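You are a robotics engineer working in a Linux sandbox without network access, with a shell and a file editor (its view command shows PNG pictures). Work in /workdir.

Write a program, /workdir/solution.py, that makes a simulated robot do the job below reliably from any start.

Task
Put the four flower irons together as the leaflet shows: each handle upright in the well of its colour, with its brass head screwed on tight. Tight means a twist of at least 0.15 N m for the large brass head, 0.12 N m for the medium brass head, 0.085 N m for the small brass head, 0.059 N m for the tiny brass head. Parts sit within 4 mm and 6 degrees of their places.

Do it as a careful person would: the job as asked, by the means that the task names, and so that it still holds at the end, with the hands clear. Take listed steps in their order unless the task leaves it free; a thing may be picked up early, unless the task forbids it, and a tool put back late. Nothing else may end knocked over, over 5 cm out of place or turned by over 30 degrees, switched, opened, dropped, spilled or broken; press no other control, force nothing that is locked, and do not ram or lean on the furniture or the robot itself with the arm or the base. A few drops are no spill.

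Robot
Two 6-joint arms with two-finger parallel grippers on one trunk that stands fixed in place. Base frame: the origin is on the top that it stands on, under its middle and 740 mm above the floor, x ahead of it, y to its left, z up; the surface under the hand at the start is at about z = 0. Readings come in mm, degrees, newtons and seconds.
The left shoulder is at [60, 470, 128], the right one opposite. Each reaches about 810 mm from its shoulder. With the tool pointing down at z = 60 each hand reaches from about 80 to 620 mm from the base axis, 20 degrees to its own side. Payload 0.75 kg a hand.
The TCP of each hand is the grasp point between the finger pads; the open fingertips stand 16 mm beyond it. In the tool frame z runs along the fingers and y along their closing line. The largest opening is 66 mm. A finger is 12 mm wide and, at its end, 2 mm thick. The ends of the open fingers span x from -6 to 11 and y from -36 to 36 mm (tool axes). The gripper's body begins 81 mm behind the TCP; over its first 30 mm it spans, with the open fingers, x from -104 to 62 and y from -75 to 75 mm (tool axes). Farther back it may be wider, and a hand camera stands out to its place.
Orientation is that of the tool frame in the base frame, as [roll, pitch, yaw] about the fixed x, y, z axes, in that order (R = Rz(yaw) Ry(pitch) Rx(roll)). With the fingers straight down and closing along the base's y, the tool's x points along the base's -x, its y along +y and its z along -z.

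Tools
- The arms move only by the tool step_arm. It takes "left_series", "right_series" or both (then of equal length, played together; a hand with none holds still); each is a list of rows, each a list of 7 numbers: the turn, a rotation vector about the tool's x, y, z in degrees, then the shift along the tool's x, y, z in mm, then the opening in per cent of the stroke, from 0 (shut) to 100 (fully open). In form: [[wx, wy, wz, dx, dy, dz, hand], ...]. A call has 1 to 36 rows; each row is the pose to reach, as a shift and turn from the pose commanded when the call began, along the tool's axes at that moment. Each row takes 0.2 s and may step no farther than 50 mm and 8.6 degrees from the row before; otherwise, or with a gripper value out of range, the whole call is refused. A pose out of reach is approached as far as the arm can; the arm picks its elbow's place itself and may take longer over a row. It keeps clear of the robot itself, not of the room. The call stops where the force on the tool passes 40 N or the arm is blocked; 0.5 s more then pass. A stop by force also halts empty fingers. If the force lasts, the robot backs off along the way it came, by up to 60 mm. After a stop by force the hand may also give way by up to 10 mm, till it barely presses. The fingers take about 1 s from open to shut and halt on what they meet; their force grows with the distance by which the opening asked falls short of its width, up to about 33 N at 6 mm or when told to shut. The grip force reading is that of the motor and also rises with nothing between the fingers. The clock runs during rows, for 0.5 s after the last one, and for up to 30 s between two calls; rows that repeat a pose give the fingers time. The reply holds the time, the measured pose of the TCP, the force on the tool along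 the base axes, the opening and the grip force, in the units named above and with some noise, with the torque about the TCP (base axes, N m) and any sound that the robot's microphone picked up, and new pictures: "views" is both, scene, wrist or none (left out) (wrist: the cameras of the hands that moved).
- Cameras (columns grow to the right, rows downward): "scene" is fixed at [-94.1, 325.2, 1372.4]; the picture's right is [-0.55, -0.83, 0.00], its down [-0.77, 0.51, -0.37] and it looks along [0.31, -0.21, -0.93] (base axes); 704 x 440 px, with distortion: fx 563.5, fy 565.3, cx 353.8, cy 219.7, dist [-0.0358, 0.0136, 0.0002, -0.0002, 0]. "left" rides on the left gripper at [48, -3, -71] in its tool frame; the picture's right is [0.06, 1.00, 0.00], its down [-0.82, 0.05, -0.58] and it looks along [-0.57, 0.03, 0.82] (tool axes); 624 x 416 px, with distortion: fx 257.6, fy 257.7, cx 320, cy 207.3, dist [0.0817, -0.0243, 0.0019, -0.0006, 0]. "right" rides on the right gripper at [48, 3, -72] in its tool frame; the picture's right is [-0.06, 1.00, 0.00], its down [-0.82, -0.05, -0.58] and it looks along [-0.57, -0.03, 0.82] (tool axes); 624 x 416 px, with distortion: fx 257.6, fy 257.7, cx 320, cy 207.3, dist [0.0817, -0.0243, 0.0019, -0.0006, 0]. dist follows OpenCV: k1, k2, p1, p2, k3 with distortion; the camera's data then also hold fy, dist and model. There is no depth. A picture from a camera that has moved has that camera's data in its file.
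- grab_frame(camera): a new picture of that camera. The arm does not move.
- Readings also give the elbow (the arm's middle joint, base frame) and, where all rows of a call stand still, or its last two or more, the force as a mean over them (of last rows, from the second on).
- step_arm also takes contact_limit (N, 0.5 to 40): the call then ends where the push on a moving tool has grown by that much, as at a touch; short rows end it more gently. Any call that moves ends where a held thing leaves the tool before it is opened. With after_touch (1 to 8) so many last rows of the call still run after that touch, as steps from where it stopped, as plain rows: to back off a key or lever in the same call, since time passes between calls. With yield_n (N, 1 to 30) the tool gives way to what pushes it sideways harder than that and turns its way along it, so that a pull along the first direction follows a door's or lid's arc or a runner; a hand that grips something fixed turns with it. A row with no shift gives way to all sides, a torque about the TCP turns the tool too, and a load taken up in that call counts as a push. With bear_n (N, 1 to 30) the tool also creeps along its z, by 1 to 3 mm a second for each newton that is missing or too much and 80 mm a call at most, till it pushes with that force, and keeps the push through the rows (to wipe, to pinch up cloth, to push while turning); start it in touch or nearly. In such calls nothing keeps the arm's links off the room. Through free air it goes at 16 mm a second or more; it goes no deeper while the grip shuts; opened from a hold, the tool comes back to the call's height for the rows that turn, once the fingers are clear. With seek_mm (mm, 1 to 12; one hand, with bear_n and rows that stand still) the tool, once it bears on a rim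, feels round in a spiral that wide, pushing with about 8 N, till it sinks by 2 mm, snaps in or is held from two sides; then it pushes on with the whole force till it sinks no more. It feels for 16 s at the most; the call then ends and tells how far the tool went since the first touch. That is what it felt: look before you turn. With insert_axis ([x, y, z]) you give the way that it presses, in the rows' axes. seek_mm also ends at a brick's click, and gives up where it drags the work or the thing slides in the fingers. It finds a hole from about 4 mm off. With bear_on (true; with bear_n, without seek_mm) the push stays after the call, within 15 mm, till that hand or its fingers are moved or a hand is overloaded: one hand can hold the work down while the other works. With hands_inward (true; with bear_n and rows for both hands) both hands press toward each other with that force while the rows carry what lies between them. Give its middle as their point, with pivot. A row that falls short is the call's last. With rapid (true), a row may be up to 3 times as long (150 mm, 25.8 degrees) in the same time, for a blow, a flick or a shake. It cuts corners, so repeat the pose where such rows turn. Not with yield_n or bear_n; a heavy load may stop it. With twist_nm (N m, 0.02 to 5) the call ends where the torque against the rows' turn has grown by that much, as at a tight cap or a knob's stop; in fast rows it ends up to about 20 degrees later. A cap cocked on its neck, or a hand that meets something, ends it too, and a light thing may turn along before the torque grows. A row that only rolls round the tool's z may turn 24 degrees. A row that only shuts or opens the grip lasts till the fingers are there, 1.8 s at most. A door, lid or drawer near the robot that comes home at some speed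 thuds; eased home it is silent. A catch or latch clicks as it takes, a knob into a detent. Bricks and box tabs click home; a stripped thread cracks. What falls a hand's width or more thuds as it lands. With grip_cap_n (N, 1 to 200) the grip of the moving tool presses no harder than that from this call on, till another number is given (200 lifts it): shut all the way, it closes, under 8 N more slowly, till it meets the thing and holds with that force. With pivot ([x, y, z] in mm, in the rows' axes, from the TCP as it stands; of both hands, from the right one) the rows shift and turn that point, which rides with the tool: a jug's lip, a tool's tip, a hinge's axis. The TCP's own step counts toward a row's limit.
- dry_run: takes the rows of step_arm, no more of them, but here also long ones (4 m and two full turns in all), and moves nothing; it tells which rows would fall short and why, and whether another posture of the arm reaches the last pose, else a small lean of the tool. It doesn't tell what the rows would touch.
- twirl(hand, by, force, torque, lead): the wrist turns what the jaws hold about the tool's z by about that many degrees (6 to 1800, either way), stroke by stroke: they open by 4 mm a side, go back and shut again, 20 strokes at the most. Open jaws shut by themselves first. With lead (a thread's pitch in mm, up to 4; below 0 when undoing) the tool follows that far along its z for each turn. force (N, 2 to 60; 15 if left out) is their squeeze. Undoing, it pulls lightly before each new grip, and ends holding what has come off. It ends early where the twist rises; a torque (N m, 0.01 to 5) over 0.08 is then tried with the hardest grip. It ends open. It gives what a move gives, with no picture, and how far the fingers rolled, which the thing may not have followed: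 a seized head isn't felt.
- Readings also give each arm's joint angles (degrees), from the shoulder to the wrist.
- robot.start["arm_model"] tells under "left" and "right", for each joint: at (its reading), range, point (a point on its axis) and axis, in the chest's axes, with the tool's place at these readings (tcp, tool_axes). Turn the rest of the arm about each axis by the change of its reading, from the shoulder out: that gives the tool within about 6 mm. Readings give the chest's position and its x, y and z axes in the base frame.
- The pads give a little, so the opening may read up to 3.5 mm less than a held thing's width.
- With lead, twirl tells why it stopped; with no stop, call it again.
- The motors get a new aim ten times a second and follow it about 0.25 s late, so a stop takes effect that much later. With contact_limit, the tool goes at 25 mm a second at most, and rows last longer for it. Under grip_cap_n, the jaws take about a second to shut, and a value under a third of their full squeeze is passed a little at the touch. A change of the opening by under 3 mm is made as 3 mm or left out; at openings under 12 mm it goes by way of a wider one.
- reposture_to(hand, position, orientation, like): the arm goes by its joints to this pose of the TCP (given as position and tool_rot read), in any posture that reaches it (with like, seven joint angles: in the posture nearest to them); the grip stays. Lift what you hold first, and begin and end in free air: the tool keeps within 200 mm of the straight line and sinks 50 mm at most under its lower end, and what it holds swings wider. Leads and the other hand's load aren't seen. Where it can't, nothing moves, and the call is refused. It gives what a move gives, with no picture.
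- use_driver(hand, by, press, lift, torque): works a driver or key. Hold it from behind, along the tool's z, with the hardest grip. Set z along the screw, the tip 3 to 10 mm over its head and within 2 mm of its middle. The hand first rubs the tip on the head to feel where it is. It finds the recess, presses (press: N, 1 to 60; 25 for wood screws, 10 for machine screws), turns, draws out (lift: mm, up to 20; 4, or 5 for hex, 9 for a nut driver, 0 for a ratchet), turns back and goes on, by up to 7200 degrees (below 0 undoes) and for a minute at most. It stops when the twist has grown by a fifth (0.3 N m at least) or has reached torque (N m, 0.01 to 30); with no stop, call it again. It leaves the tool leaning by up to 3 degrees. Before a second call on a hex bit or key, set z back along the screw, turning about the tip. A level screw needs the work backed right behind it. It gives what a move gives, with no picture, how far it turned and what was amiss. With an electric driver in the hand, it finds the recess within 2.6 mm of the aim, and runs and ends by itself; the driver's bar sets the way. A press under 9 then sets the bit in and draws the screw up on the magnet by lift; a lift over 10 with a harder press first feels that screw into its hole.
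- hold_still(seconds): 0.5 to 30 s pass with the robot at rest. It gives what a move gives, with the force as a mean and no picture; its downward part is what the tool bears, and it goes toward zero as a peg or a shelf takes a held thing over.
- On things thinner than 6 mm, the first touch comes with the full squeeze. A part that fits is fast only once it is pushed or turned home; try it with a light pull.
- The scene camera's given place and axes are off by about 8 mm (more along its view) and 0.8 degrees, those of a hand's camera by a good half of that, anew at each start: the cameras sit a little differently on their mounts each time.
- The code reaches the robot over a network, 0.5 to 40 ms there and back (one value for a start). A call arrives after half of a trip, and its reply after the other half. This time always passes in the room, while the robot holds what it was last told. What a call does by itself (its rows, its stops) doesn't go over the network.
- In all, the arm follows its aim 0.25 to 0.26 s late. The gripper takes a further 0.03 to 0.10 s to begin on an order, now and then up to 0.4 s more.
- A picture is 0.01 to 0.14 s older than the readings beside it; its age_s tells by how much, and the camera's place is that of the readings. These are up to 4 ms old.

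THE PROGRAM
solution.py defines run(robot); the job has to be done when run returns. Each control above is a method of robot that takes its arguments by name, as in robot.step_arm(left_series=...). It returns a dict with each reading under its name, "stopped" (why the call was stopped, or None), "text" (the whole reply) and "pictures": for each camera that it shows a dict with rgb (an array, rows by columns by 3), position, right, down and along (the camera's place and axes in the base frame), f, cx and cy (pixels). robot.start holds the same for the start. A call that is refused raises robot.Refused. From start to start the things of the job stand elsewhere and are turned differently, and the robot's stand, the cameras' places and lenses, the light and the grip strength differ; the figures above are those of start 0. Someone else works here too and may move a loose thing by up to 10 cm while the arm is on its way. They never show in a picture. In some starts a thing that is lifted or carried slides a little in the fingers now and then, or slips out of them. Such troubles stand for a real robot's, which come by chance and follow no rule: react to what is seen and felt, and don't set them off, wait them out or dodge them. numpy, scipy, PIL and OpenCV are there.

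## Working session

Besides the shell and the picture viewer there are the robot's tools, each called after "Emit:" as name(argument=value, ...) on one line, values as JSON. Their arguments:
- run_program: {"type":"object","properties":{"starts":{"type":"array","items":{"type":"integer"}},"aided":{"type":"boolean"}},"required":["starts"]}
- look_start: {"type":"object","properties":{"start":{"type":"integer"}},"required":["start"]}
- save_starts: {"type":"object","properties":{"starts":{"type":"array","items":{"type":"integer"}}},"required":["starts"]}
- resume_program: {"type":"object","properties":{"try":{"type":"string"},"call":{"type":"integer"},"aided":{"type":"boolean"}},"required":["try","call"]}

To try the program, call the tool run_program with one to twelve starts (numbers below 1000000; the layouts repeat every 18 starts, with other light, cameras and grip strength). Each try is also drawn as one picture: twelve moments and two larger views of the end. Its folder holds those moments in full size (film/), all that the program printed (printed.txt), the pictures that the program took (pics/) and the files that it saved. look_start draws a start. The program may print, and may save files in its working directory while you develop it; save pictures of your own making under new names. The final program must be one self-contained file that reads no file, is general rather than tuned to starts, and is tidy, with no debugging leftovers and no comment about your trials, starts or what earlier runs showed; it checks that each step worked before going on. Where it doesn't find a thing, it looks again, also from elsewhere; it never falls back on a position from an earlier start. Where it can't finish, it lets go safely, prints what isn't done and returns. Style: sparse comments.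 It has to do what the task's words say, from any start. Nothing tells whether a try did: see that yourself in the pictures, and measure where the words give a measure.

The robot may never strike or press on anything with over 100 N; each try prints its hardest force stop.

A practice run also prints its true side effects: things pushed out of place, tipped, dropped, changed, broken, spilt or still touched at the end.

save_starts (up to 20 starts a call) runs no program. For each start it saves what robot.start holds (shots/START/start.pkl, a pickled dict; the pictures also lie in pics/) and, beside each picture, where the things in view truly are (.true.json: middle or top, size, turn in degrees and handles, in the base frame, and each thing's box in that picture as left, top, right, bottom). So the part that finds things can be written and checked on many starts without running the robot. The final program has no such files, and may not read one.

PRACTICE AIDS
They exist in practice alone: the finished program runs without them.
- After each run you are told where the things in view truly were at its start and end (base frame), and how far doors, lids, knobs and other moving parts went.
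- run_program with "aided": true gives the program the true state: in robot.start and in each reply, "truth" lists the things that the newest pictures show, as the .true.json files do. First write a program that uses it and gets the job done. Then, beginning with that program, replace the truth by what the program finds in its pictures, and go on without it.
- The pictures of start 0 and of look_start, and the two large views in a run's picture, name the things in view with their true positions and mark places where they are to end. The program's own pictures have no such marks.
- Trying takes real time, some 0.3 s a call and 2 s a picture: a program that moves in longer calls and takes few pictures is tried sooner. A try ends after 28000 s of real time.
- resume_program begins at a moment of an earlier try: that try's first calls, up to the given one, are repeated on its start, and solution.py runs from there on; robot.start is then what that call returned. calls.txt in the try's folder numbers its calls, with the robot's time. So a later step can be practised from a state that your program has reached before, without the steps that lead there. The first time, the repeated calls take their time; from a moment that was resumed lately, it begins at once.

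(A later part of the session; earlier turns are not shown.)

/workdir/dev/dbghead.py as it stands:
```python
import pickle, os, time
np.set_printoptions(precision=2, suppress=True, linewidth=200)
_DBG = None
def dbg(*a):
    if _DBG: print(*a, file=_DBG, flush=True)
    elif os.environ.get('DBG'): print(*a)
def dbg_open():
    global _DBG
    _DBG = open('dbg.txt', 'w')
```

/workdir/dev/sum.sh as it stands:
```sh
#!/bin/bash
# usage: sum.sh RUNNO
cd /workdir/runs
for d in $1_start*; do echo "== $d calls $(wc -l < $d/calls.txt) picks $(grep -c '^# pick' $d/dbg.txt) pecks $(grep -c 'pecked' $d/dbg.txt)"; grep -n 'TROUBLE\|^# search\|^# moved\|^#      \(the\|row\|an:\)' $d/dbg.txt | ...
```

Emit:
run_program(starts=[210,308,309,310,311,312], aided=true)

```text
start 210: the program ran to its end; ended at 1152 s after 759 calls; force stops 0; side effects: none; picture: runs/039_start210/film.png
truly, at the start (base frame, mm): red iron handle middle [336.0, 343.0, 22.0], turned -58.0 degrees; green iron handle middle [273.0, 445.0, 22.0], turned -58.0 degrees; blue iron handle middle [368.0, 292.0, 22.0], turned -58.0 degrees; yellow iron handle middle [304.0, 394.0, 22.0], turned -58.0 degrees; large brass head middle [157.0, -141.0, 13.0], turned -30.0 degrees; medium brass head middle [312.0, -305.0, 10.0], turned 164.0 degrees; small brass head middle [429.0, 41.0, 8.0], turned -141.0 degrees; tiny brass head middle [426.0, -238.0, 45.0], turned -89.0 degrees; handle rest middle [320.0, 369.0, 7.0], turned -58.0 degrees; grey stock box middle [648.0, -430.0, 29.0], turned -88.0 degrees; drilled block middle [426.0, -208.0, 21.0], turned -89.0 degrees; black stock box middle [628.0, -748.0, 29.0], turned -93.0 degrees
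truly, at the end (base frame, mm): red iron handle middle [333.0, 119.0, 76.0], turned 149.0 degrees; green iron handle middle [333.0, 53.0, 76.0], turned -54.0 degrees; blue iron handle middle [333.0, -13.0, 76.0], turned -68.0 degrees; yellow iron handle middle [334.0, -78.0, 76.0], turned -78.0 degrees; large brass head middle [333.0, 118.0, 182.0], turned -47.0 degrees; medium brass head middle [333.0, 54.0, 177.0], turned -34.0 degrees; small brass head middle [333.0, -13.0, 174.0], turned -159.0 degrees; tiny brass head middle [334.0, -78.0, 171.0], turned -114.0 degrees; handle rest middle [320.0, 369.0, 7.0], turned -58.0 degrees; drilled block middle [426.0, -208.0, 21.0], turned -89.0 degrees
The large head is on the red handle, tightened with 0.21 N m.
The medium head is on the green handle, tightened with 0.18 N m.
The small head is on the blue handle, tightened with 0.13 N m.
The tiny head is on the yellow handle, tightened with 0.11 N m.

start 308: the program ran to its end; ended at 1362 s after 868 calls; force stops 0; side effects: none; picture: runs/039_start308/film.png
truly, at the start (base frame, mm): red iron handle middle [263.0, 228.0, 22.0], turned -88.0 degrees; green iron handle middle [259.0, 348.0, 22.0], turned -88.0 degrees; blue iron handle middle [265.0, 168.0, 22.0], turned -88.0 degrees; yellow iron handle middle [261.0, 288.0, 22.0], turned -88.0 degrees; large brass head middle [392.0, -46.0, 13.0], turned 137.0 degrees; medium brass head middle [357.0, -310.0, 10.0], turned 113.0 degrees; small brass head middle [234.0, -10.0, 8.0], turned -81.0 degrees; leaflet middle [564.0, -44.0, 133.0], turned -89.0 degrees; handle rest middle [262.0, 258.0, 7.0], turned -88.0 degrees; drilled block middle [191.0, -303.0, 21.0], turned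 -77.0 degrees
truly, at the end (base frame, mm): red iron handle middle [283.0, 69.0, 76.0], turned 145.0 degrees; green iron handle middle [283.0, 3.0, 76.0], turned -90.0 degrees; blue iron handle middle [283.0, -63.0, 76.0], turned -68.0 degrees; yellow iron handle middle [283.0, -129.0, 76.0], turned -88.0 degrees; large brass head middle [283.0, 69.0, 182.0], turned -47.0 degrees; medium brass head middle [283.0, 3.0, 177.0], turned -66.0 degrees; small brass head middle [283.0, -63.0, 174.0], turned -141.0 degrees; tiny brass head middle [283.0, -129.0, 171.0], turned -131.0 degrees; drilled block middle [190.0, -304.0, 21.0], turned -77.0 degrees; handle rest middle [262.0, 258.0, 7.0], turned -88.0 degrees; cream rose middle [162.0, 805.0, 71.0], turned 180.0 degrees
Trouble: the small head has slipped out of the fingers
Trouble: the small head cannot be reached
Trouble: the tiny head is not on its handle
The large head is on the red handle, tightened with 0.31 N m.
The medium head is on the green handle, tightened with 0.27 N m.
The small head is on the blue handle, tightened with 0.22 N m.
The tiny head is on the yellow handle, tightened with 0.15 N m.

start 309: the program ran to its end; ended at 1127 s after 773 calls; force stops 0; side effects: none; picture: runs/039_start309/film.png
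truly, at the start (base frame, mm): red iron handle middle [381.0, 222.0, 22.0], turned -75.0 degrees; green iron handle middle [349.0, 338.0, 22.0], turned -75.0 degrees; blue iron handle middle [397.0, 164.0, 22.0], turned -75.0 degrees; yellow iron handle middle [365.0, 280.0, 22.0], turned -75.0 degrees; large brass head middle [96.0, -295.0, 13.0], turned -144.0 degrees; medium brass head middle [493.0, -351.0, 10.0], turned 108.0 degrees; small brass head middle [202.0, -9.0, 8.0], turned -98.0 degrees; tiny brass head middle [327.0, -379.0, 45.0], turned -86.0 degrees; handle rest middle [373.0, 251.0, 7.0], turned -75.0 degrees; leaflet middle [587.0, -30.0, 133.0], turned -90.0 degrees; drilled block middle [325.0, -349.0, 21.0], turned -86.0 degrees
truly, at the end (base frame, mm): red iron handle middle [283.0, 69.0, 76.0], turned -88.0 degrees; green iron handle middle [283.0, 3.0, 76.0], turned -91.0 degrees; blue iron handle middle [283.0, -63.0, 76.0], turned -37.0 degrees; yellow iron handle middle [283.0, -129.0, 76.0], turned -88.0 degrees; large brass head middle [284.0, 69.0, 182.0], turned -49.0 degrees; medium brass head middle [282.0, 3.0, 177.0], turned -56.0 degrees; small brass head middle [283.0, -63.0, 174.0], turned -158.0 degrees; tiny brass head middle [283.0, -129.0, 171.0], turned 20.0 degrees; drilled block middle [324.0, -349.0, 21.0], turned -86.0 degrees; handle rest middle [374.0, 247.0, 7.0], turned -75.0 degrees
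The large head is on the red handle, tightened with 0.26 N m.
The medium head is on the green handle, tightened with 0.25 N m.
The small head is on the blue handle, tightened with 0.27 N m.
The tiny head is on the yellow handle, tightened with 0.15 N m.

start 310: the program ran to its end; ended at 1160 s after 784 calls; force stops 0; side effects: none; picture: runs/039_start310/film.png
truly, at the start (base frame, mm): red iron handle middle [254.0, 272.0, 22.0], turned -62.0 degrees; green iron handle middle [197.0, 377.0, 22.0], turned -62.0 degrees; blue iron handle middle [283.0, 219.0, 22.0], turned -62.0 degrees; yellow iron handle middle [226.0, 324.0, 22.0], turned -62.0 degrees; large brass head middle [252.0, -434.0, 13.0], turned -156.0 degrees; medium brass head middle [420.0, -273.0, 10.0], turned -59.0 degrees; small brass head middle [392.0, -430.0, 8.0], turned 69.0 degrees; tiny brass head middle [292.0, -254.0, 45.0], turned -73.0 degrees; drilled block middle [283.0, -225.0, 21.0], turned -73.0 degrees; leaflet middle [598.0, 121.0, 133.0], turned -86.0 degrees; handle rest middle [240.0, 298.0, 7.0], turned -62.0 degrees
truly, at the end (base frame, mm): red iron handle middle [333.0, 119.0, 76.0], turned 158.0 degrees; green iron handle middle [334.0, 53.0, 76.0], turned -55.0 degrees; blue iron handle middle [333.0, -13.0, 76.0], turned -65.0 degrees; yellow iron handle middle [333.0, -79.0, 76.0], turned -85.0 degrees; large brass head middle [333.0, 119.0, 182.0], turned -66.0 degrees; medium brass head middle [334.0, 53.0, 177.0], turned -61.0 degrees; small brass head middle [334.0, -13.0, 174.0], turned -51.0 degrees; tiny brass head middle [333.0, -79.0, 171.0], turned 79.0 degrees; handle rest middle [239.0, 299.0, 7.0], turned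 -62.0 degrees; drilled block middle [281.0, -226.0, 21.0], turned -73.0 degrees
Trouble: the blue handle has slipped out of the fingers
The large head is on the red handle, tightened with 0.20 N m.
The medium head is on the green handle, tightened with 0.22 N m.
The small head is on the blue handle, tightened with 0.16 N m.
The tiny head is on the yellow handle, tightened with 0.13 N m.

start 311: the program ran to its end; ended at 1203 s after 849 calls; force stops 0; side effects: none; picture: runs/039_start311/film.png
truly, at the start (base frame, mm): red iron handle middle [259.0, 255.0, 22.0], turned -74.0 degrees; green iron handle middle [225.0, 370.0, 22.0], turned -74.0 degrees; blue iron handle middle [275.0, 197.0, 22.0], turned -74.0 degrees; yellow iron handle middle [242.0, 312.0, 22.0], turned -74.0 degrees; large brass head middle [366.0, -159.0, 13.0], turned -60.0 degrees; medium brass head middle [521.0, -330.0, 10.0], turned 142.0 degrees; small brass head middle [303.0, -287.0, 8.0], turned -99.0 degrees; tiny brass head middle [189.0, -302.0, 45.0], turned -55.0 degrees; drilled block middle [172.0, -278.0, 21.0], turned -55.0 degrees; handle rest middle [250.0, 284.0, 7.0], turned -74.0 degrees; leaflet middle [545.0, 75.0, 133.0], turned -93.0 degrees
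truly, at the end (base frame, mm): red iron handle middle [282.0, 68.0, 76.0], turned 143.0 degrees; green iron handle middle [283.0, 3.0, 76.0], turned -95.0 degrees; blue iron handle middle [283.0, -63.0, 76.0], turned -73.0 degrees; yellow iron handle middle [283.0, -129.0, 76.0], turned -91.0 degrees; large brass head middle [282.0, 68.0, 182.0], turned -79.0 degrees; medium brass head middle [283.0, 3.0, 177.0], turned -51.0 degrees; small brass head middle [283.0, -63.0, 174.0], turned -65.0 degrees; tiny brass head middle [284.0, -129.0, 171.0], turned -143.0 degrees; drilled block middle [172.0, -278.0, 21.0], turned -55.0 degrees; handle rest middle [250.0, 284.0, 7.0], turned -74.0 degrees
The large head is on the red handle, tightened with 0.31 N m.
The medium head is on the green handle, tightened with 0.20 N m.
The small head is on the blue handle, tightened with 0.16 N m.
The tiny head is on the yellow handle, tightened with 0.11 N m.

start 312: the program ran to its end; ended at 1189 s after 764 calls; force stops 0; side effects: none; picture: runs/039_start312/film.png
truly, at the start (base frame, mm): red iron handle middle [289.0, 367.0, 22.0], turned -103.0 degrees; green iron handle middle [317.0, 484.0, 22.0], turned -103.0 degrees; blue iron handle middle [276.0, 308.0, 22.0], turned -103.0 degrees; yellow iron handle middle [303.0, 425.0, 22.0], turned -103.0 degrees; large brass head middle [331.0, -358.0, 13.0], turned -114.0 degrees; medium brass head middle [479.0, -161.0, 10.0], turned -156.0 degrees; small brass head middle [386.0, 120.0, 8.0], turned -119.0 degrees; tiny brass head middle [223.0, -275.0, 45.0], turned -80.0 degrees; handle rest middle [296.0, 396.0, 7.0], turned -103.0 degrees; leaflet middle [551.0, 141.0, 133.0],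 turned -98.0 degrees; drilled block middle [217.0, -245.0, 21.0], turned -80.0 degrees
truly, at the end (base frame, mm): red iron handle middle [283.0, 169.0, 76.0], turned 147.0 degrees; green iron handle middle [283.0, 102.0, 76.0], turned -75.0 degrees; blue iron handle middle [284.0, 36.0, 76.0], turned -45.0 degrees; yellow iron handle middle [283.0, -29.0, 76.0], turned -65.0 degrees; large brass head middle [283.0, 169.0, 182.0], turned -64.0 degrees; medium brass head middle [283.0, 102.0, 177.0], turned -64.0 degrees; small brass head middle [284.0, 36.0, 174.0], turned -10.0 degrees; tiny brass head middle [283.0, -29.0, 171.0], turned -103.0 degrees; handle rest middle [296.0, 396.0, 7.0], turned -103.0 degrees; drilled block middle [217.0, -245.0, 21.0], turned -80.0 degrees
The large head is on the red handle, tightened with 0.25 N m.
The medium head is on the green handle, tightened with 0.26 N m.
The small head is on the blue handle, tightened with 0.23 N m.
The tiny head is on the yellow handle, tightened with 0.11 N m.
```

```bash
cd /workdir; ls; cat dev/build.sh; wc -l src/*.py; dev/sum.sh 039 | head -100
```

```text
__pycache__
dev
pics
runs
shots
solution.py
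src
start0
#!/bin/bash
# usage: build.sh main.py
cd /workdir
cat src/a_geom.py dev/dbghead.py dev/dbgtail.py $(ls src/[b-y]_*.py) "$@" > solution.py
python3 -m py_compile solution.py
  167 src/a_geom.py
  148 src/b_view.py
  141 src/c_stand.py
  169 src/d_arm.py
  239 src/e_parts.py
  133 src/f_room.py
  140 src/g_find.py
  304 src/h_bench.py
  193 src/i_plan.py
  476 src/j_job.py
    5 src/z_run.py
 2115 total
== 039_start210 calls 759 picks 12 pecks 4
155:# moved True [ 0.  0.  0. -0. -0. -0.]
157:# search red handle [261.14 319.39  23.  ]
915:# moved True [0. 0. 0. 0. 0. 0.]
917:# search blue handle [300.69 251.    22.57]
1005:# moved True [ 0.  0.  0.  0. -0. -0.]
1007:# search small head [495.03  55.1   10.06]
1349:# moved True [ 0.  0.  0. -0. -0. -0.]
1351:# search tiny head [ 370.24 -195.7    73.96]
== 039_start308 calls 868 picks 15 pecks 4
148:# moved True [ 0.  0.  0. -0. -0. -0.]
150:# search small head [212.78  -5.73  10.57]
187:# TROUBLE the small head has slipped out of the fingers 
189:# search small head [236.97  21.57  20.  ]
599:# moved True [0. 0. 0. 0. 0. 0.]
601:# search medium head [ 360.71 -279.25   13.76]
895:# moved True [ 0.  0.  0. -0. -0.  0.]
897:# search blue handle [267.17 158.83  22.47]
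978:# TROUBLE the small head cannot be reached 
981:# search small head [239.01 -18.84   9.1 ]
1415:# moved True [ 0.  0.  0.  0. -0.  0.]
1417:# search yellow handle [207.62 209.26  23.11]
== 039_start309 calls 773 picks 11 pecks 5
882:# moved True [ 0.  0.  0. -0.  0. -0.]
884:# search blue handle [386.87 113.43  22.64]
1290:# moved True [ 0.  0.  0.  0. -0.  0.]
1292:# search yellow handle [339.01 291.56  23.07]
1382:# moved True [ 0.  0.  0.  0. -0. -0.]
1384:# search tiny head [ 277.58 -333.16   73.25]
== 039_start310 calls 784 picks 13 pecks 5
557:# moved True [ 0.  0.  0. -0.  0.  0.]
559:# search medium head [ 361.14 -278.47   14.08]
848:# moved True [ 0.  0.  0. -0.  0. -0.]
850:# search blue handle [236.51 193.88  23.23]
892:# TROUBLE the blue handle has slipped out of the fingers 
894:# search blue handle [219.45 187.1   20.  ]
1248:# moved True [ 0.  0.  0. -0. -0. -0.]
1250:# search yellow handle [ 66.98 308.62  24.59]
1340:# moved True [ 0.  0.  0.  0. -0.  0.]
1342:# search tiny head [ 243.02 -317.65   74.65]
== 039_start311 calls 849 picks 14 pecks 6
156:# moved True [ 0.  0.  0. -0. -0. -0.]
158:# search red handle [136.45 223.28  21.25]
281:# moved True [ 0.  0.  0.  0. -0. -0.]
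283:# search large head [362.36 -52.6   18.63]
655:# moved False [ -7.37  -1.24  12.76  35.57 -17.59  21.9 ]
724:# moved False [  1.75  -2.91 -20.02 -21.15 -22.33   1.54]
1041:# moved True [ 0.  0.  0. -0. -0.  0.]
1043:# search blue handle [152.69 115.65  21.75]
1504:# moved True [ 0.  0.  0.  0. -0.  0.]
1506:# search tiny head [ 219.6  -212.67   73.98]
== 039_start312 calls 764 picks 17 pecks 4
150:# moved False [  2.14   1.28 -24.46 -30.55  -5.6   -6.24]
187:# moved False [  2.5    1.61  -9.32 -15.76  15.15  -2.11]
253:# moved True [ 0.  0.  0.  0. -0.  0.]
255:# search large head [ 301.64 -415.23   19.83]
594:# moved False [ 2.7   6.48 15.29 13.26 25.39 -6.3 ]
852:# moved True [ 0.  0.  0. -0.  0. -0.]
854:# search blue handle [282.88 334.25  22.55]
1205:# moved True [ 0.  0.  0.  0. -0.  0.]
1207:# search yellow handle [260.1  506.95  21.67]
1308:# moved True [ 0.  0.  0. -0.  0. -0.]
1310:# search tiny head [ 307.52 -246.17   75.24]
1335:# moved False [-0.26 15.13 -1.49 -3.55 -0.09  0.59]
```

```bash
cd /workdir; cat src/a_geom.py src/b_view.py src/c_stand.py
```

```text
import collections
import contextlib
import copy
import itertools

import cv2
import numpy as np
from scipy.optimize import least_squares
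from scipy.sparse.csgraph import dijkstra
from scipy.spatial.transform import Rotation

# Units: mm, degrees, N. Poses are 4 x 4 matrices in the base frame.
X, Y, Z = np.eye(3)


class Trouble(Exception):
    """A step that did not work."""


# ---------------------------------------------------------------- geometry

def norm(v):
    return np.linalg.norm(v, axis=-1)


def unit(v):
    v = np.asarray(v, float)
    return v / np.maximum(norm(v), 1e-12)[..., None]


def turn(v):
    return cv2.Rodrigues(np.radians(np.asarray(v, float)))[0]


def rotvec(R):
    return Rotation.from_matrix(R).as_rotvec(degrees=True)


def angle(a, b):
    return np.degrees(np.arccos(np.clip(np.sum(unit(a) * unit(b), -1), -1, 1)))


def pose(R=np.eye(3), p=(0, 0, 0)):
    T = np.eye(4)
    T[:3, :3], T[:3, 3] = R, p
    return T


def inv(T):
    return pose(T[:3, :3].T, -T[:3, :3].T @ T[:3, 3])


def apply(T, P):
    return np.asarray(P, float) @ T[:3, :3].T + T[:3, 3]


def shifted(T, d):
    return pose(T[:3, :3], T[:3, 3] + d)


def backed(T, distance):
    return shifted(T, -distance * T[:3, 2])


def nudge(v):
    return pose(turn(v[:3]), v[3:6])


def twist(T):
    return np.r_[rotvec(T[:3, :3]), T[:3, 3]]


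def heading(az):
    return np.array([np.cos(np.radians(az)), np.sin(np.radians(az)), 0])


def azimuth(v):
    return np.degrees(np.arctan2(v[1], v[0]))


def tool_axes(az, pitch=0, spin=0):
    """Fingers straight down at pitch 0, level and pointing along az at pitch 90."""
    return turn(az * Z) @ turn(-pitch * Y) @ np.diag([-1., 1, -1]) @ turn(spin * Z)


def frame(z, y):
    z = unit(z)
    y = unit(y - z * np.dot(y, z))
    return np.stack([np.cross(y, z), y, z], 1)


def swing(a, b):
    """The least rotation that takes direction a to direction b."""
    return turn(unit(np.cross(a, b)) * angle(a, b))


def along(axis, p):
    """A pose with its z along axis and, unless that is upright, its x downward."""
    return pose(frame(axis, np.cross(Z, axis) + 1e-6 * Y), p)


def blend(A, B, t):
    w = rotvec(A[:3, :3].T @ B[:3, :3])
    return pose(A[:3, :3] @ turn(w * t), A[:3, 3] + t * (B[:3, 3] - A[:3, 3]))


def chain(a, b, radius):
    """Spheres (x, y, z, radius) along a line."""
    n = int(norm(np.subtract(b, a)) / radius) + 2
    return np.c_[np.linspace(a, b, n), np.full(n, radius)]


def carried(T, spheres):
    return np.c_[apply(T, spheres[:, :3]), spheres[:, 3]]


def jacobian(fun, x, step=1e-2):
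    r = fun(x)
    return r, np.stack([(fun(x + step * e) - r) / step for e in np.eye(len(x))], 1)


# -------------------------------------------------------------- kinematics

UPPER_ARM, FOREARM, HAND, ELBOW_OFFSET = 305.94, 300., 200., 11.31
JOINT_LOW = np.array([-175., -104, 2, -175, -105, -175])
JOINT_HIGH = np.array([175., 70, 178, 175, 126, 175])


def shoulder(sign):
    return np.array([60., -470. * sign, 128.])


def links(sign, q):
    """Elbow, wrist and tool pose; sign is 1 for the right arm, -1 for the left."""
    R = turn(sign * q[0] * Z)
    elbow = shoulder(sign) + UPPER_ARM * (R @ turn((q[1] + ELBOW_OFFSET) * Y))[:, 2]
    R = R @ turn((q[1] + q[2]) * Y)
    wrist = elbow + FOREARM * R[:, 2]
    R = R @ turn(sign * q[3] * Z) @ turn(q[4] * Y) @ turn(sign * q[5] * Z)
    return elbow, wrist, pose(R, wrist + HAND * R[:, 2])


def forward(sign, q):
    return links(sign, q)[2]


def inverse(sign, T):
    d = T[:3, 3] - HAND * T[:3, 2] - shoulder(sign)
    span = norm(d)
    if not 100 < span < UPPER_ARM + FOREARM - 0.2:
        return None
    bend = np.degrees(np.arccos((span ** 2 - UPPER_ARM ** 2 - FOREARM ** 2) / (2 * UPPER_ARM * FOREARM)))
    lean = angle(d, Z) - np.degrees(np.arccos((UPPER_ARM ** 2 + span ** 2 - FOREARM ** 2) / (2 * UPPER_ARM * span)))
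    W = (turn(azimuth(d) * Z) @ turn((lean + bend) * Y)).T @ T[:3, :3]
    return np.array([sign * azimuth(d), lean - ELBOW_OFFSET, bend + ELBOW_OFFSET, sign * azimuth(W[:, 2]),
                     angle(W[:, 2], Z), sign * azimuth([-W[2, 0], W[2, 1]])])


def attainable(sign, T):
    """T, tilted about the tool's point if the arm would have to stretch out for it."""
    tilt = turn(0.5 * unit(np.cross(T[:3, 2], T[:3, 3] - shoulder(sign))))
    for _ in range(40):
        if norm(backed(T, HAND)[:3, 3] - shoulder(sign)) < UPPER_ARM + FOREARM - 4:
            break
        T = pose(tilt @ T[:3, :3], T[:3, 3])
    return T


# ---------------------------------------------------------------- pictures

def chroma(rgb):
    c = np.log(np.maximum(rgb, 0) + 4.)
    return np.stack([c[..., 0] - c[..., 1], c[..., 2] - c[..., 1]], -1)


def ramp(x, low, high):
    """0 at low, 1 at high."""
    return np.clip((x - low) / (high - low), 0, 1)


WOOD = np.array([0.22, -0.32])


def tint(rgb, colour):
    """How well colours fit a material, from 0 to 1, where the stand has the chroma WOOD."""
    u, v = np.moveaxis(chroma(rgb), -1, 0)
    hue, value = u + 0.42 * v, rgb.max(-1)
    score = {'red': lambda: ramp(hue, 0.25, 0.4) * ramp(v, -0.45, -0.3),
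             'green': lambda: ramp(u, -0.08, -0.2) * ramp(v, 0.02, -0.08),
             'blue': lambda: ramp(v, 0.25, 0.33),
             'yellow': lambda: ramp(v, -0.5, -0.7) * ramp(hue, -0.04, -0.1),
             'brass': lambda: ramp(v, -0.12, -0.28) * ramp(hue, 0.075, 0.025) * ramp(hue, -0.16, -0.1),
             'paper': lambda: ramp(abs(u - v), 0.2, 0.12),
             'wood': lambda: ramp(u - v, 0.15, 0.35) * ramp(value / np.percentile(value, 97), 0.35, 0.55)}[colour]()
    return score * ramp(value, 22, 40)


class View:
    """A picture with its lens and the camera's pose."""

    def __init__(self, picture):
        self.rgb = np.asarray(picture['rgb'])[..., :3]
        self.balance(np.ones(3))
        u, _, vt = np.linalg.svd(np.array([picture[k] for k in ('right', 'down', 'along')], float).T)
        self.T = self.reported = pose(u @ vt, picture['position'])
        self.K = np.array([[picture['f'], 0, picture['cx']],
                           [0, picture.get('fy', picture['f']), picture['cy']], [0, 0, 1.]])
        self.dist = np.array(picture.get('dist', np.zeros(5)), float)
        self.hidden, self.boxes = dark_parts(self.smooth), []

    def balance(self, gain):
        self.gain, self.paints = gain, {}
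        self.smooth = cv2.GaussianBlur(self.rgb.astype(np.float32), (0, 0), 0.7) * gain.astype(np.float32)

    def paint(self, colour):
        """Where the picture has this colour, with highlights filled in."""
        if colour not in self.paints:
            self.paints[colour] = cv2.morphologyEx(tint(self.smooth, colour), cv2.MORPH_CLOSE, np.ones((3, 3)))
        return self.paints[colour]

    def seen_from(self, T):
        """This view in the frame T."""
        view = copy.copy(self)
        view.T, view.boxes = inv(T) @ self.T, []
        return view

    @property
    def eye(self):
        return self.T[:3, 3]

    def project(self, P, T=None):
        """Pixels of points; far outside the picture for points beside or behind the camera."""
        T = self.T if T is None else T
        c = (np.asarray(P, float) - T[:3, 3]) @ T[:3, :3]
        ahead = c[..., 2] > 0.45 * norm(c)
        depth = np.where(ahead, c[..., 2], 1e9)
        x, y = c[..., 0] / depth, c[..., 1] / depth
        r2 = x * x + y * y
        k1, k2, p1, p2, k3 = self.dist
        g = 1 + r2 * (k1 + r2 * (k2 + r2 * k3))
        uv = np.stack([x * g + 2 * p1 * x * y + p2 * (r2 + 2 * x * x),
                       y * g + p1 * (r2 + 2 * y * y) + 2 * p2 * x * y], -1)
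        return np.where(ahead[..., None], uv * self.K[[0, 1], [0, 1]] + self.K[:2, 2], -1000.)

    def rays(self, uv):
        uv = np.asarray(uv, float)
        flat = cv2.undistortPointsIter(uv.reshape(-1, 1, 2), self.K, self.dist, None, None, (3, 20, 1e-7))
        d = np.concatenate([flat.reshape(uv.shape), np.ones(uv.shape[:-1] + (1,))], -1)
        return unit(d) @ self.T[:3, :3].T

    def across(self, point):
        """The level and the rising direction across the line of sight to a point."""
        side = np.cross(Z, point - self.eye)
        return unit([side, np.cross(side, point - self.eye)])

    def at_height(self, uv, z):
        d = self.rays(uv)
        return self.eye + d * ((z - self.eye[2]) / np.minimum(d[..., 2], -1e-3))[..., None]

    def sample(self, image, uv, border=0, how=cv2.INTER_LINEAR):
        uv = np.asarray(uv, np.float32)
        if not uv.size:
            return np.zeros(uv.shape[:-1] + image.shape[2:])
        grid = uv.reshape(-1, uv.shape[-2], 2)
        out = cv2.remap(image, grid[..., 0], grid[..., 1], how, borderValue=(border,) * 4)
        return out.reshape(uv.shape[:-1] + image.shape[2:])

    def blind(self, uv):
        return self.sample(self.hidden, uv, 1, cv2.INTER_NEAREST) > 0

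    def sees(self, P):
        return ~self.blind(self.project(P)) & self.open_to(P)

    def open_to(self, P):
        """Whether no box lies between the camera and the points."""
        seen = np.ones(P.shape[:-1], bool)
        for T, size in self.boxes:
            eye, half = apply(inv(T), self.eye), np.divide(size, 2) - 1
            ray = apply(inv(T), P) - eye + 1e-9
            a, b = (-half - eye) / ray, (half - eye) / ray
            seen &= np.maximum(np.minimum(a, b).max(-1), 0) > np.minimum(np.maximum(a, b).min(-1), 1)
        return seen

    def profiles(self, P, tangent, outward, reach, T=None):
        """Colours along short lines across the model's edges at the points P."""
        uv = self.project(P, T)
        t = unit(self.project(P + 0.1 * tangent, T) - uv)
        n = np.stack([t[:, 1], -t[:, 0]], 1)
        n *= np.sign(np.sum((self.project(P + 0.1 * outward, T) - uv) * n, 1))[:, None]
        steps = np.arange(-reach - 1, reach + 1.01, 0.5)
        line = uv[:, None] + steps[:, None] * n[:, None]
        return uv, n, steps, self.sample(self.smooth, line, how=cv2.INTER_CUBIC), ~self.blind(line).any(1)


def peaks(strength, steps):
    """Place and height of each row's highest inner peak."""
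    inner = strength[:, 1:-1]
    top = (inner >= strength[:, :-2]) & (inner >= strength[:, 2:])
    i = np.where(top, inner, -1e9).argmax(1) + 1
    a, b, c = (strength[np.arange(len(i)), i + k] for k in (-1, 0, 1))
    shift = np.clip(0.5 * (a - c) / np.minimum(a - 2 * b + c, -1e-6), -0.5, 0.5)
    return steps[i] + shift * (steps[1] - steps[0]), np.where(top.any(1), b, 0)


def dark_parts(rgb):
    """The black robot parts in a picture."""
    f = cv2.GaussianBlur(rgb, (0, 0), 1.0)
    v = f.max(-1)
    dark = (v < 0.36 * np.percentile(v, 80)) & (np.ptp(f, axis=-1) < 15)
    dark = cv2.morphologyEx(dark.astype(np.uint8), cv2.MORPH_OPEN, np.ones((5, 5), np.uint8))
    _, labels, stats, _ = cv2.connectedComponentsWithStats(dark)
    large = stats[:, 4] > 3000
    large[0] = False
    return cv2.dilate(large[labels].astype(np.uint8), np.ones((9, 9), np.uint8))


# ------------------------------------------------- the stand, and calibration

STAND_SIZE, WELL_PITCH, WELL_RADIUS, WELL_DEPTH = np.array([70., 270., 50.]), 66., 14.45, 40.
WELLS = np.array([[0, (1.5 - k) * WELL_PITCH, STAND_SIZE[2]] for k in range(4)])


def box_edges(size, holes, radius):
    """Points, tangents, outward normals and kinds (0 rim, 1 side, 2 end) of a drilled box."""
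    w, l, h = size
    rows = [(c + radius * heading(a), heading(a + 90), heading(a), 0) for c in holes for a in range(0, 360, 12)]
    for s in (-1, 1):
        rows += [([s * w / 2, t * l, h], Y, s * X, 1) for t in np.linspace(-0.48, 0.48, 40)]
        rows += [([t * w, s * l / 2, h], X, s * Y, 2) for t in np.linspace(-0.42, 0.42, 10)]
    return [np.array(column, float) for column in zip(*rows)]


STAND_EDGES = box_edges(STAND_SIZE, WELLS, WELL_RADIUS)
STAND_TOP = np.array([[x, y, STAND_SIZE[2]] for x in (-26, 26) for y in range(-125, 126, 10)])


def best_match(views, colour, z, centre, span, size, template, yaws, scales=(1,), ignore=None):
    """Lays a template over the views' map of a level plane; returns score, pose and apparent scale."""
    res, half = 2., size[1] / 2 + 36
    gx, gy = np.meshgrid(*[c + np.arange(-s - half, s + half + 0.1, res) for c, s in zip(centre, span)], indexing='ij')
    P, total, count = np.stack([gx, gy, np.full(gx.shape, z)], -1), 0, 0
    for view in views:
        uv = view.project(P)
        seen = ~view.blind(uv)
        total, count = total + seen * (2 * view.sample(view.paint(colour), uv) - 1), count + seen
    plan = total / np.maximum(count, 1)
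    if ignore:
        plan[ignore(P)] = -0.5
    tx, ty = np.meshgrid(*[np.arange(-half, half + 0.1, res)] * 2, indexing='ij')
    best = (-np.inf,)
    for yaw in yaws:
        for scale in scales:
            c, s = heading(yaw)[:2] / scale
            u, v = tx * c + ty * s, ty * c - tx * s
            weights = template(u, v, np.maximum(abs(u) - size[0] / 2, abs(v) - size[1] / 2))
            score = cv2.matchTemplate(plan.astype(np.float32), weights.astype(np.float32), cv2.TM_CCORR)
            score *= res ** 2 / (scale * size[0] * size[1])
            i, j = np.unravel_index(score.argmax(), score.shape)
            if score[i, j] > best[0]:
                best = (score[i, j], pose(turn(yaw * Z), [gx[i, j] + half, gy[i, j] + half, 0]), scale)
    return best


def plain_top(u, v, outside):
    return np.where(outside < 0, 1., np.where(outside < 10, -0.5, 0))


def stand_top(u, v, outside):
    in_well = np.hypot(u[..., None], v[..., None] - WELLS[:, 1]).min(-1) < WELL_RADIUS
    return np.where(in_well, -2.5, plain_top(u, v, outside))


def box_edge_points(view, edges, T, reach):
    """Where the box's edges lie in the picture; T is the camera in the box's frame."""
    P, tangent, outward, kind = edges
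    uv, n, steps, colours, ok = view.profiles(P, tangent, outward, reach, T)
    g = colours[:, 2:] - colours[:, :-2]
    bright, cool = g[..., 0] + g[..., 1], g[..., 2] - g[..., 0]
    facing = np.sum((T[:3, 3] - P) * outward, 1) / norm(T[:3, 3] - P)
    strength = np.where((kind == 0)[:, None], bright, np.where((facing > 0)[:, None], -bright, cool))
    offset, height = peaks(strength, steps[1:-1])
    ok &= (height > 6) & ((kind == 0) | (facing < -0.005) | (facing > 0.07))
    return ok, uv + offset[:, None] * n, n


def sight_stand(view, centre, span):
    """The camera's pose in the stand's frame, with its weight matrix; None if not seen well."""
    score, place, scale = best_match([view], 'wood', STAND_SIZE[2], centre, (span, span), STAND_SIZE, stand_top,
                                     range(-12, 13, 3), (0.9, 0.95, 1, 1.05, 1.1))
    if score < 0.3:
        return None
    marks = np.array([[u, v, STAND_SIZE[2]] for u in (-35, 35) for v in (-100, -33, 33, 100)])
    target = view.project(apply(place, marks * [scale, scale, 1]))
    seen = target[:, 0] > -999
    T0 = inv(place) @ view.T
    x = least_squares(lambda v: np.r_[(view.project(marks, T0 @ nudge(v)) - target)[seen].ravel(),
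                                      0.5 * v[:3], 0.1 * v[3:]], np.zeros(6)).x
    T = T0 @ nudge(x)
    for reach in (10, 8, 6, 4, 3, 2, 2):
        ok, found, n = box_edge_points(view, STAND_EDGES, T, reach)
        if ok.sum() < 70:
            return None

        def misfit(v):
            return np.sum((view.project(STAND_EDGES[0][ok], T @ nudge(v)) - found[ok]) * n[ok], 1)

        fit = least_squares(lambda v: np.r_[misfit(v), 0.02 * v[:3]], np.zeros(6), loss='cauchy', f_scale=reach / 4)
        T = T @ nudge(fit.x)
    r, J = jacobian(misfit, np.zeros(6))
    good = abs(r) < 0.6
    top = view.project(STAND_TOP, T)
    wooden = view.sample(view.paint('wood'), top)[~view.blind(top)] > 0.25
    # With neither end in sight, one well looks like the next.
    ambiguous = span > WELL_PITCH / 3 and (STAND_EDGES[3][ok][good] == 2).sum() < 3
    if good.sum() < 70 or good.mean() < 0.7 or wooden.mean() < 0.85 or ambiguous:
        return None
    spread = np.linalg.inv(J[good].T @ J[good] / 0.45 ** 2 + 1e-4 * np.eye(6)) + np.diag([0.04] * 3 + [0.2] * 3) ** 2
    return T, np.linalg.cholesky(np.linalg.inv(spread)).T


def white_balance(views, stand):
    """The gains that give the stand's top the chroma WOOD."""
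    P = apply(stand, STAND_TOP)
    tones = [chroma(v.sample(v.smooth, v.project(P)) / v.gain)[~v.blind(v.project(P))] for v in views]
    red, blue = np.exp(WOOD - np.median(np.concatenate(tones), 0))
    return np.array([red, 1, blue])


JOINT_SPREAD = np.array([1., 0.7, 0.7, 2.5, 2.5, 3.])
MOUNT_SPREAD = np.array([0.4, 0.4, 0.4, 5., 5., 5.])


def calibrate(arms, stand):
    """Fits each arm's joint offsets and camera mount, and the stand's place, to all sightings."""

    def misfit(x):
        place = inv(pose(turn(x[2] * Z), [x[0], x[1], 0]))
        out = [x[2:3] / 3]
        for arm, v in zip(arms, x[3:].reshape(-1, 12)):
            out += [v[:6] / JOINT_SPREAD, v[6:] / MOUNT_SPREAD]
            for q, camera, T, weight in arm.sightings:
                model = place @ forward(arm.sign, q + v[:6]) @ camera @ nudge(v[6:])
                out.append(weight @ twist(inv(T) @ model))
        return np.concatenate(out)

    x = np.concatenate([stand[:2, 3], [azimuth(stand[:, 0])]] + [np.r_[a.offsets, a.mount_error] for a in arms])
    for _ in range(5):
        r, J = jacobian(misfit, x, 1e-3)
        w = 1 / np.sqrt(1 + (r / 3) ** 2) ** (0.5 if _ < 2 else 1)
        x = x - np.linalg.lstsq(J * w[:, None], r * w, rcond=None)[0]
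    for arm, v in zip(arms, x[3:].reshape(-1, 12)):
        arm.offsets, arm.mount_error = v[:6], v[6:]
    dbg('calibrated', x[:3], 'rms', np.sqrt(np.mean(r ** 2)), 'max', abs(r).max(), *x[3:].reshape(-1, 12))  #DBG
    calibrate.cov = np.linalg.inv(J.T @ J)  #DBG
    return pose(turn(x[2] * Z), [x[0], x[1], 0])
```

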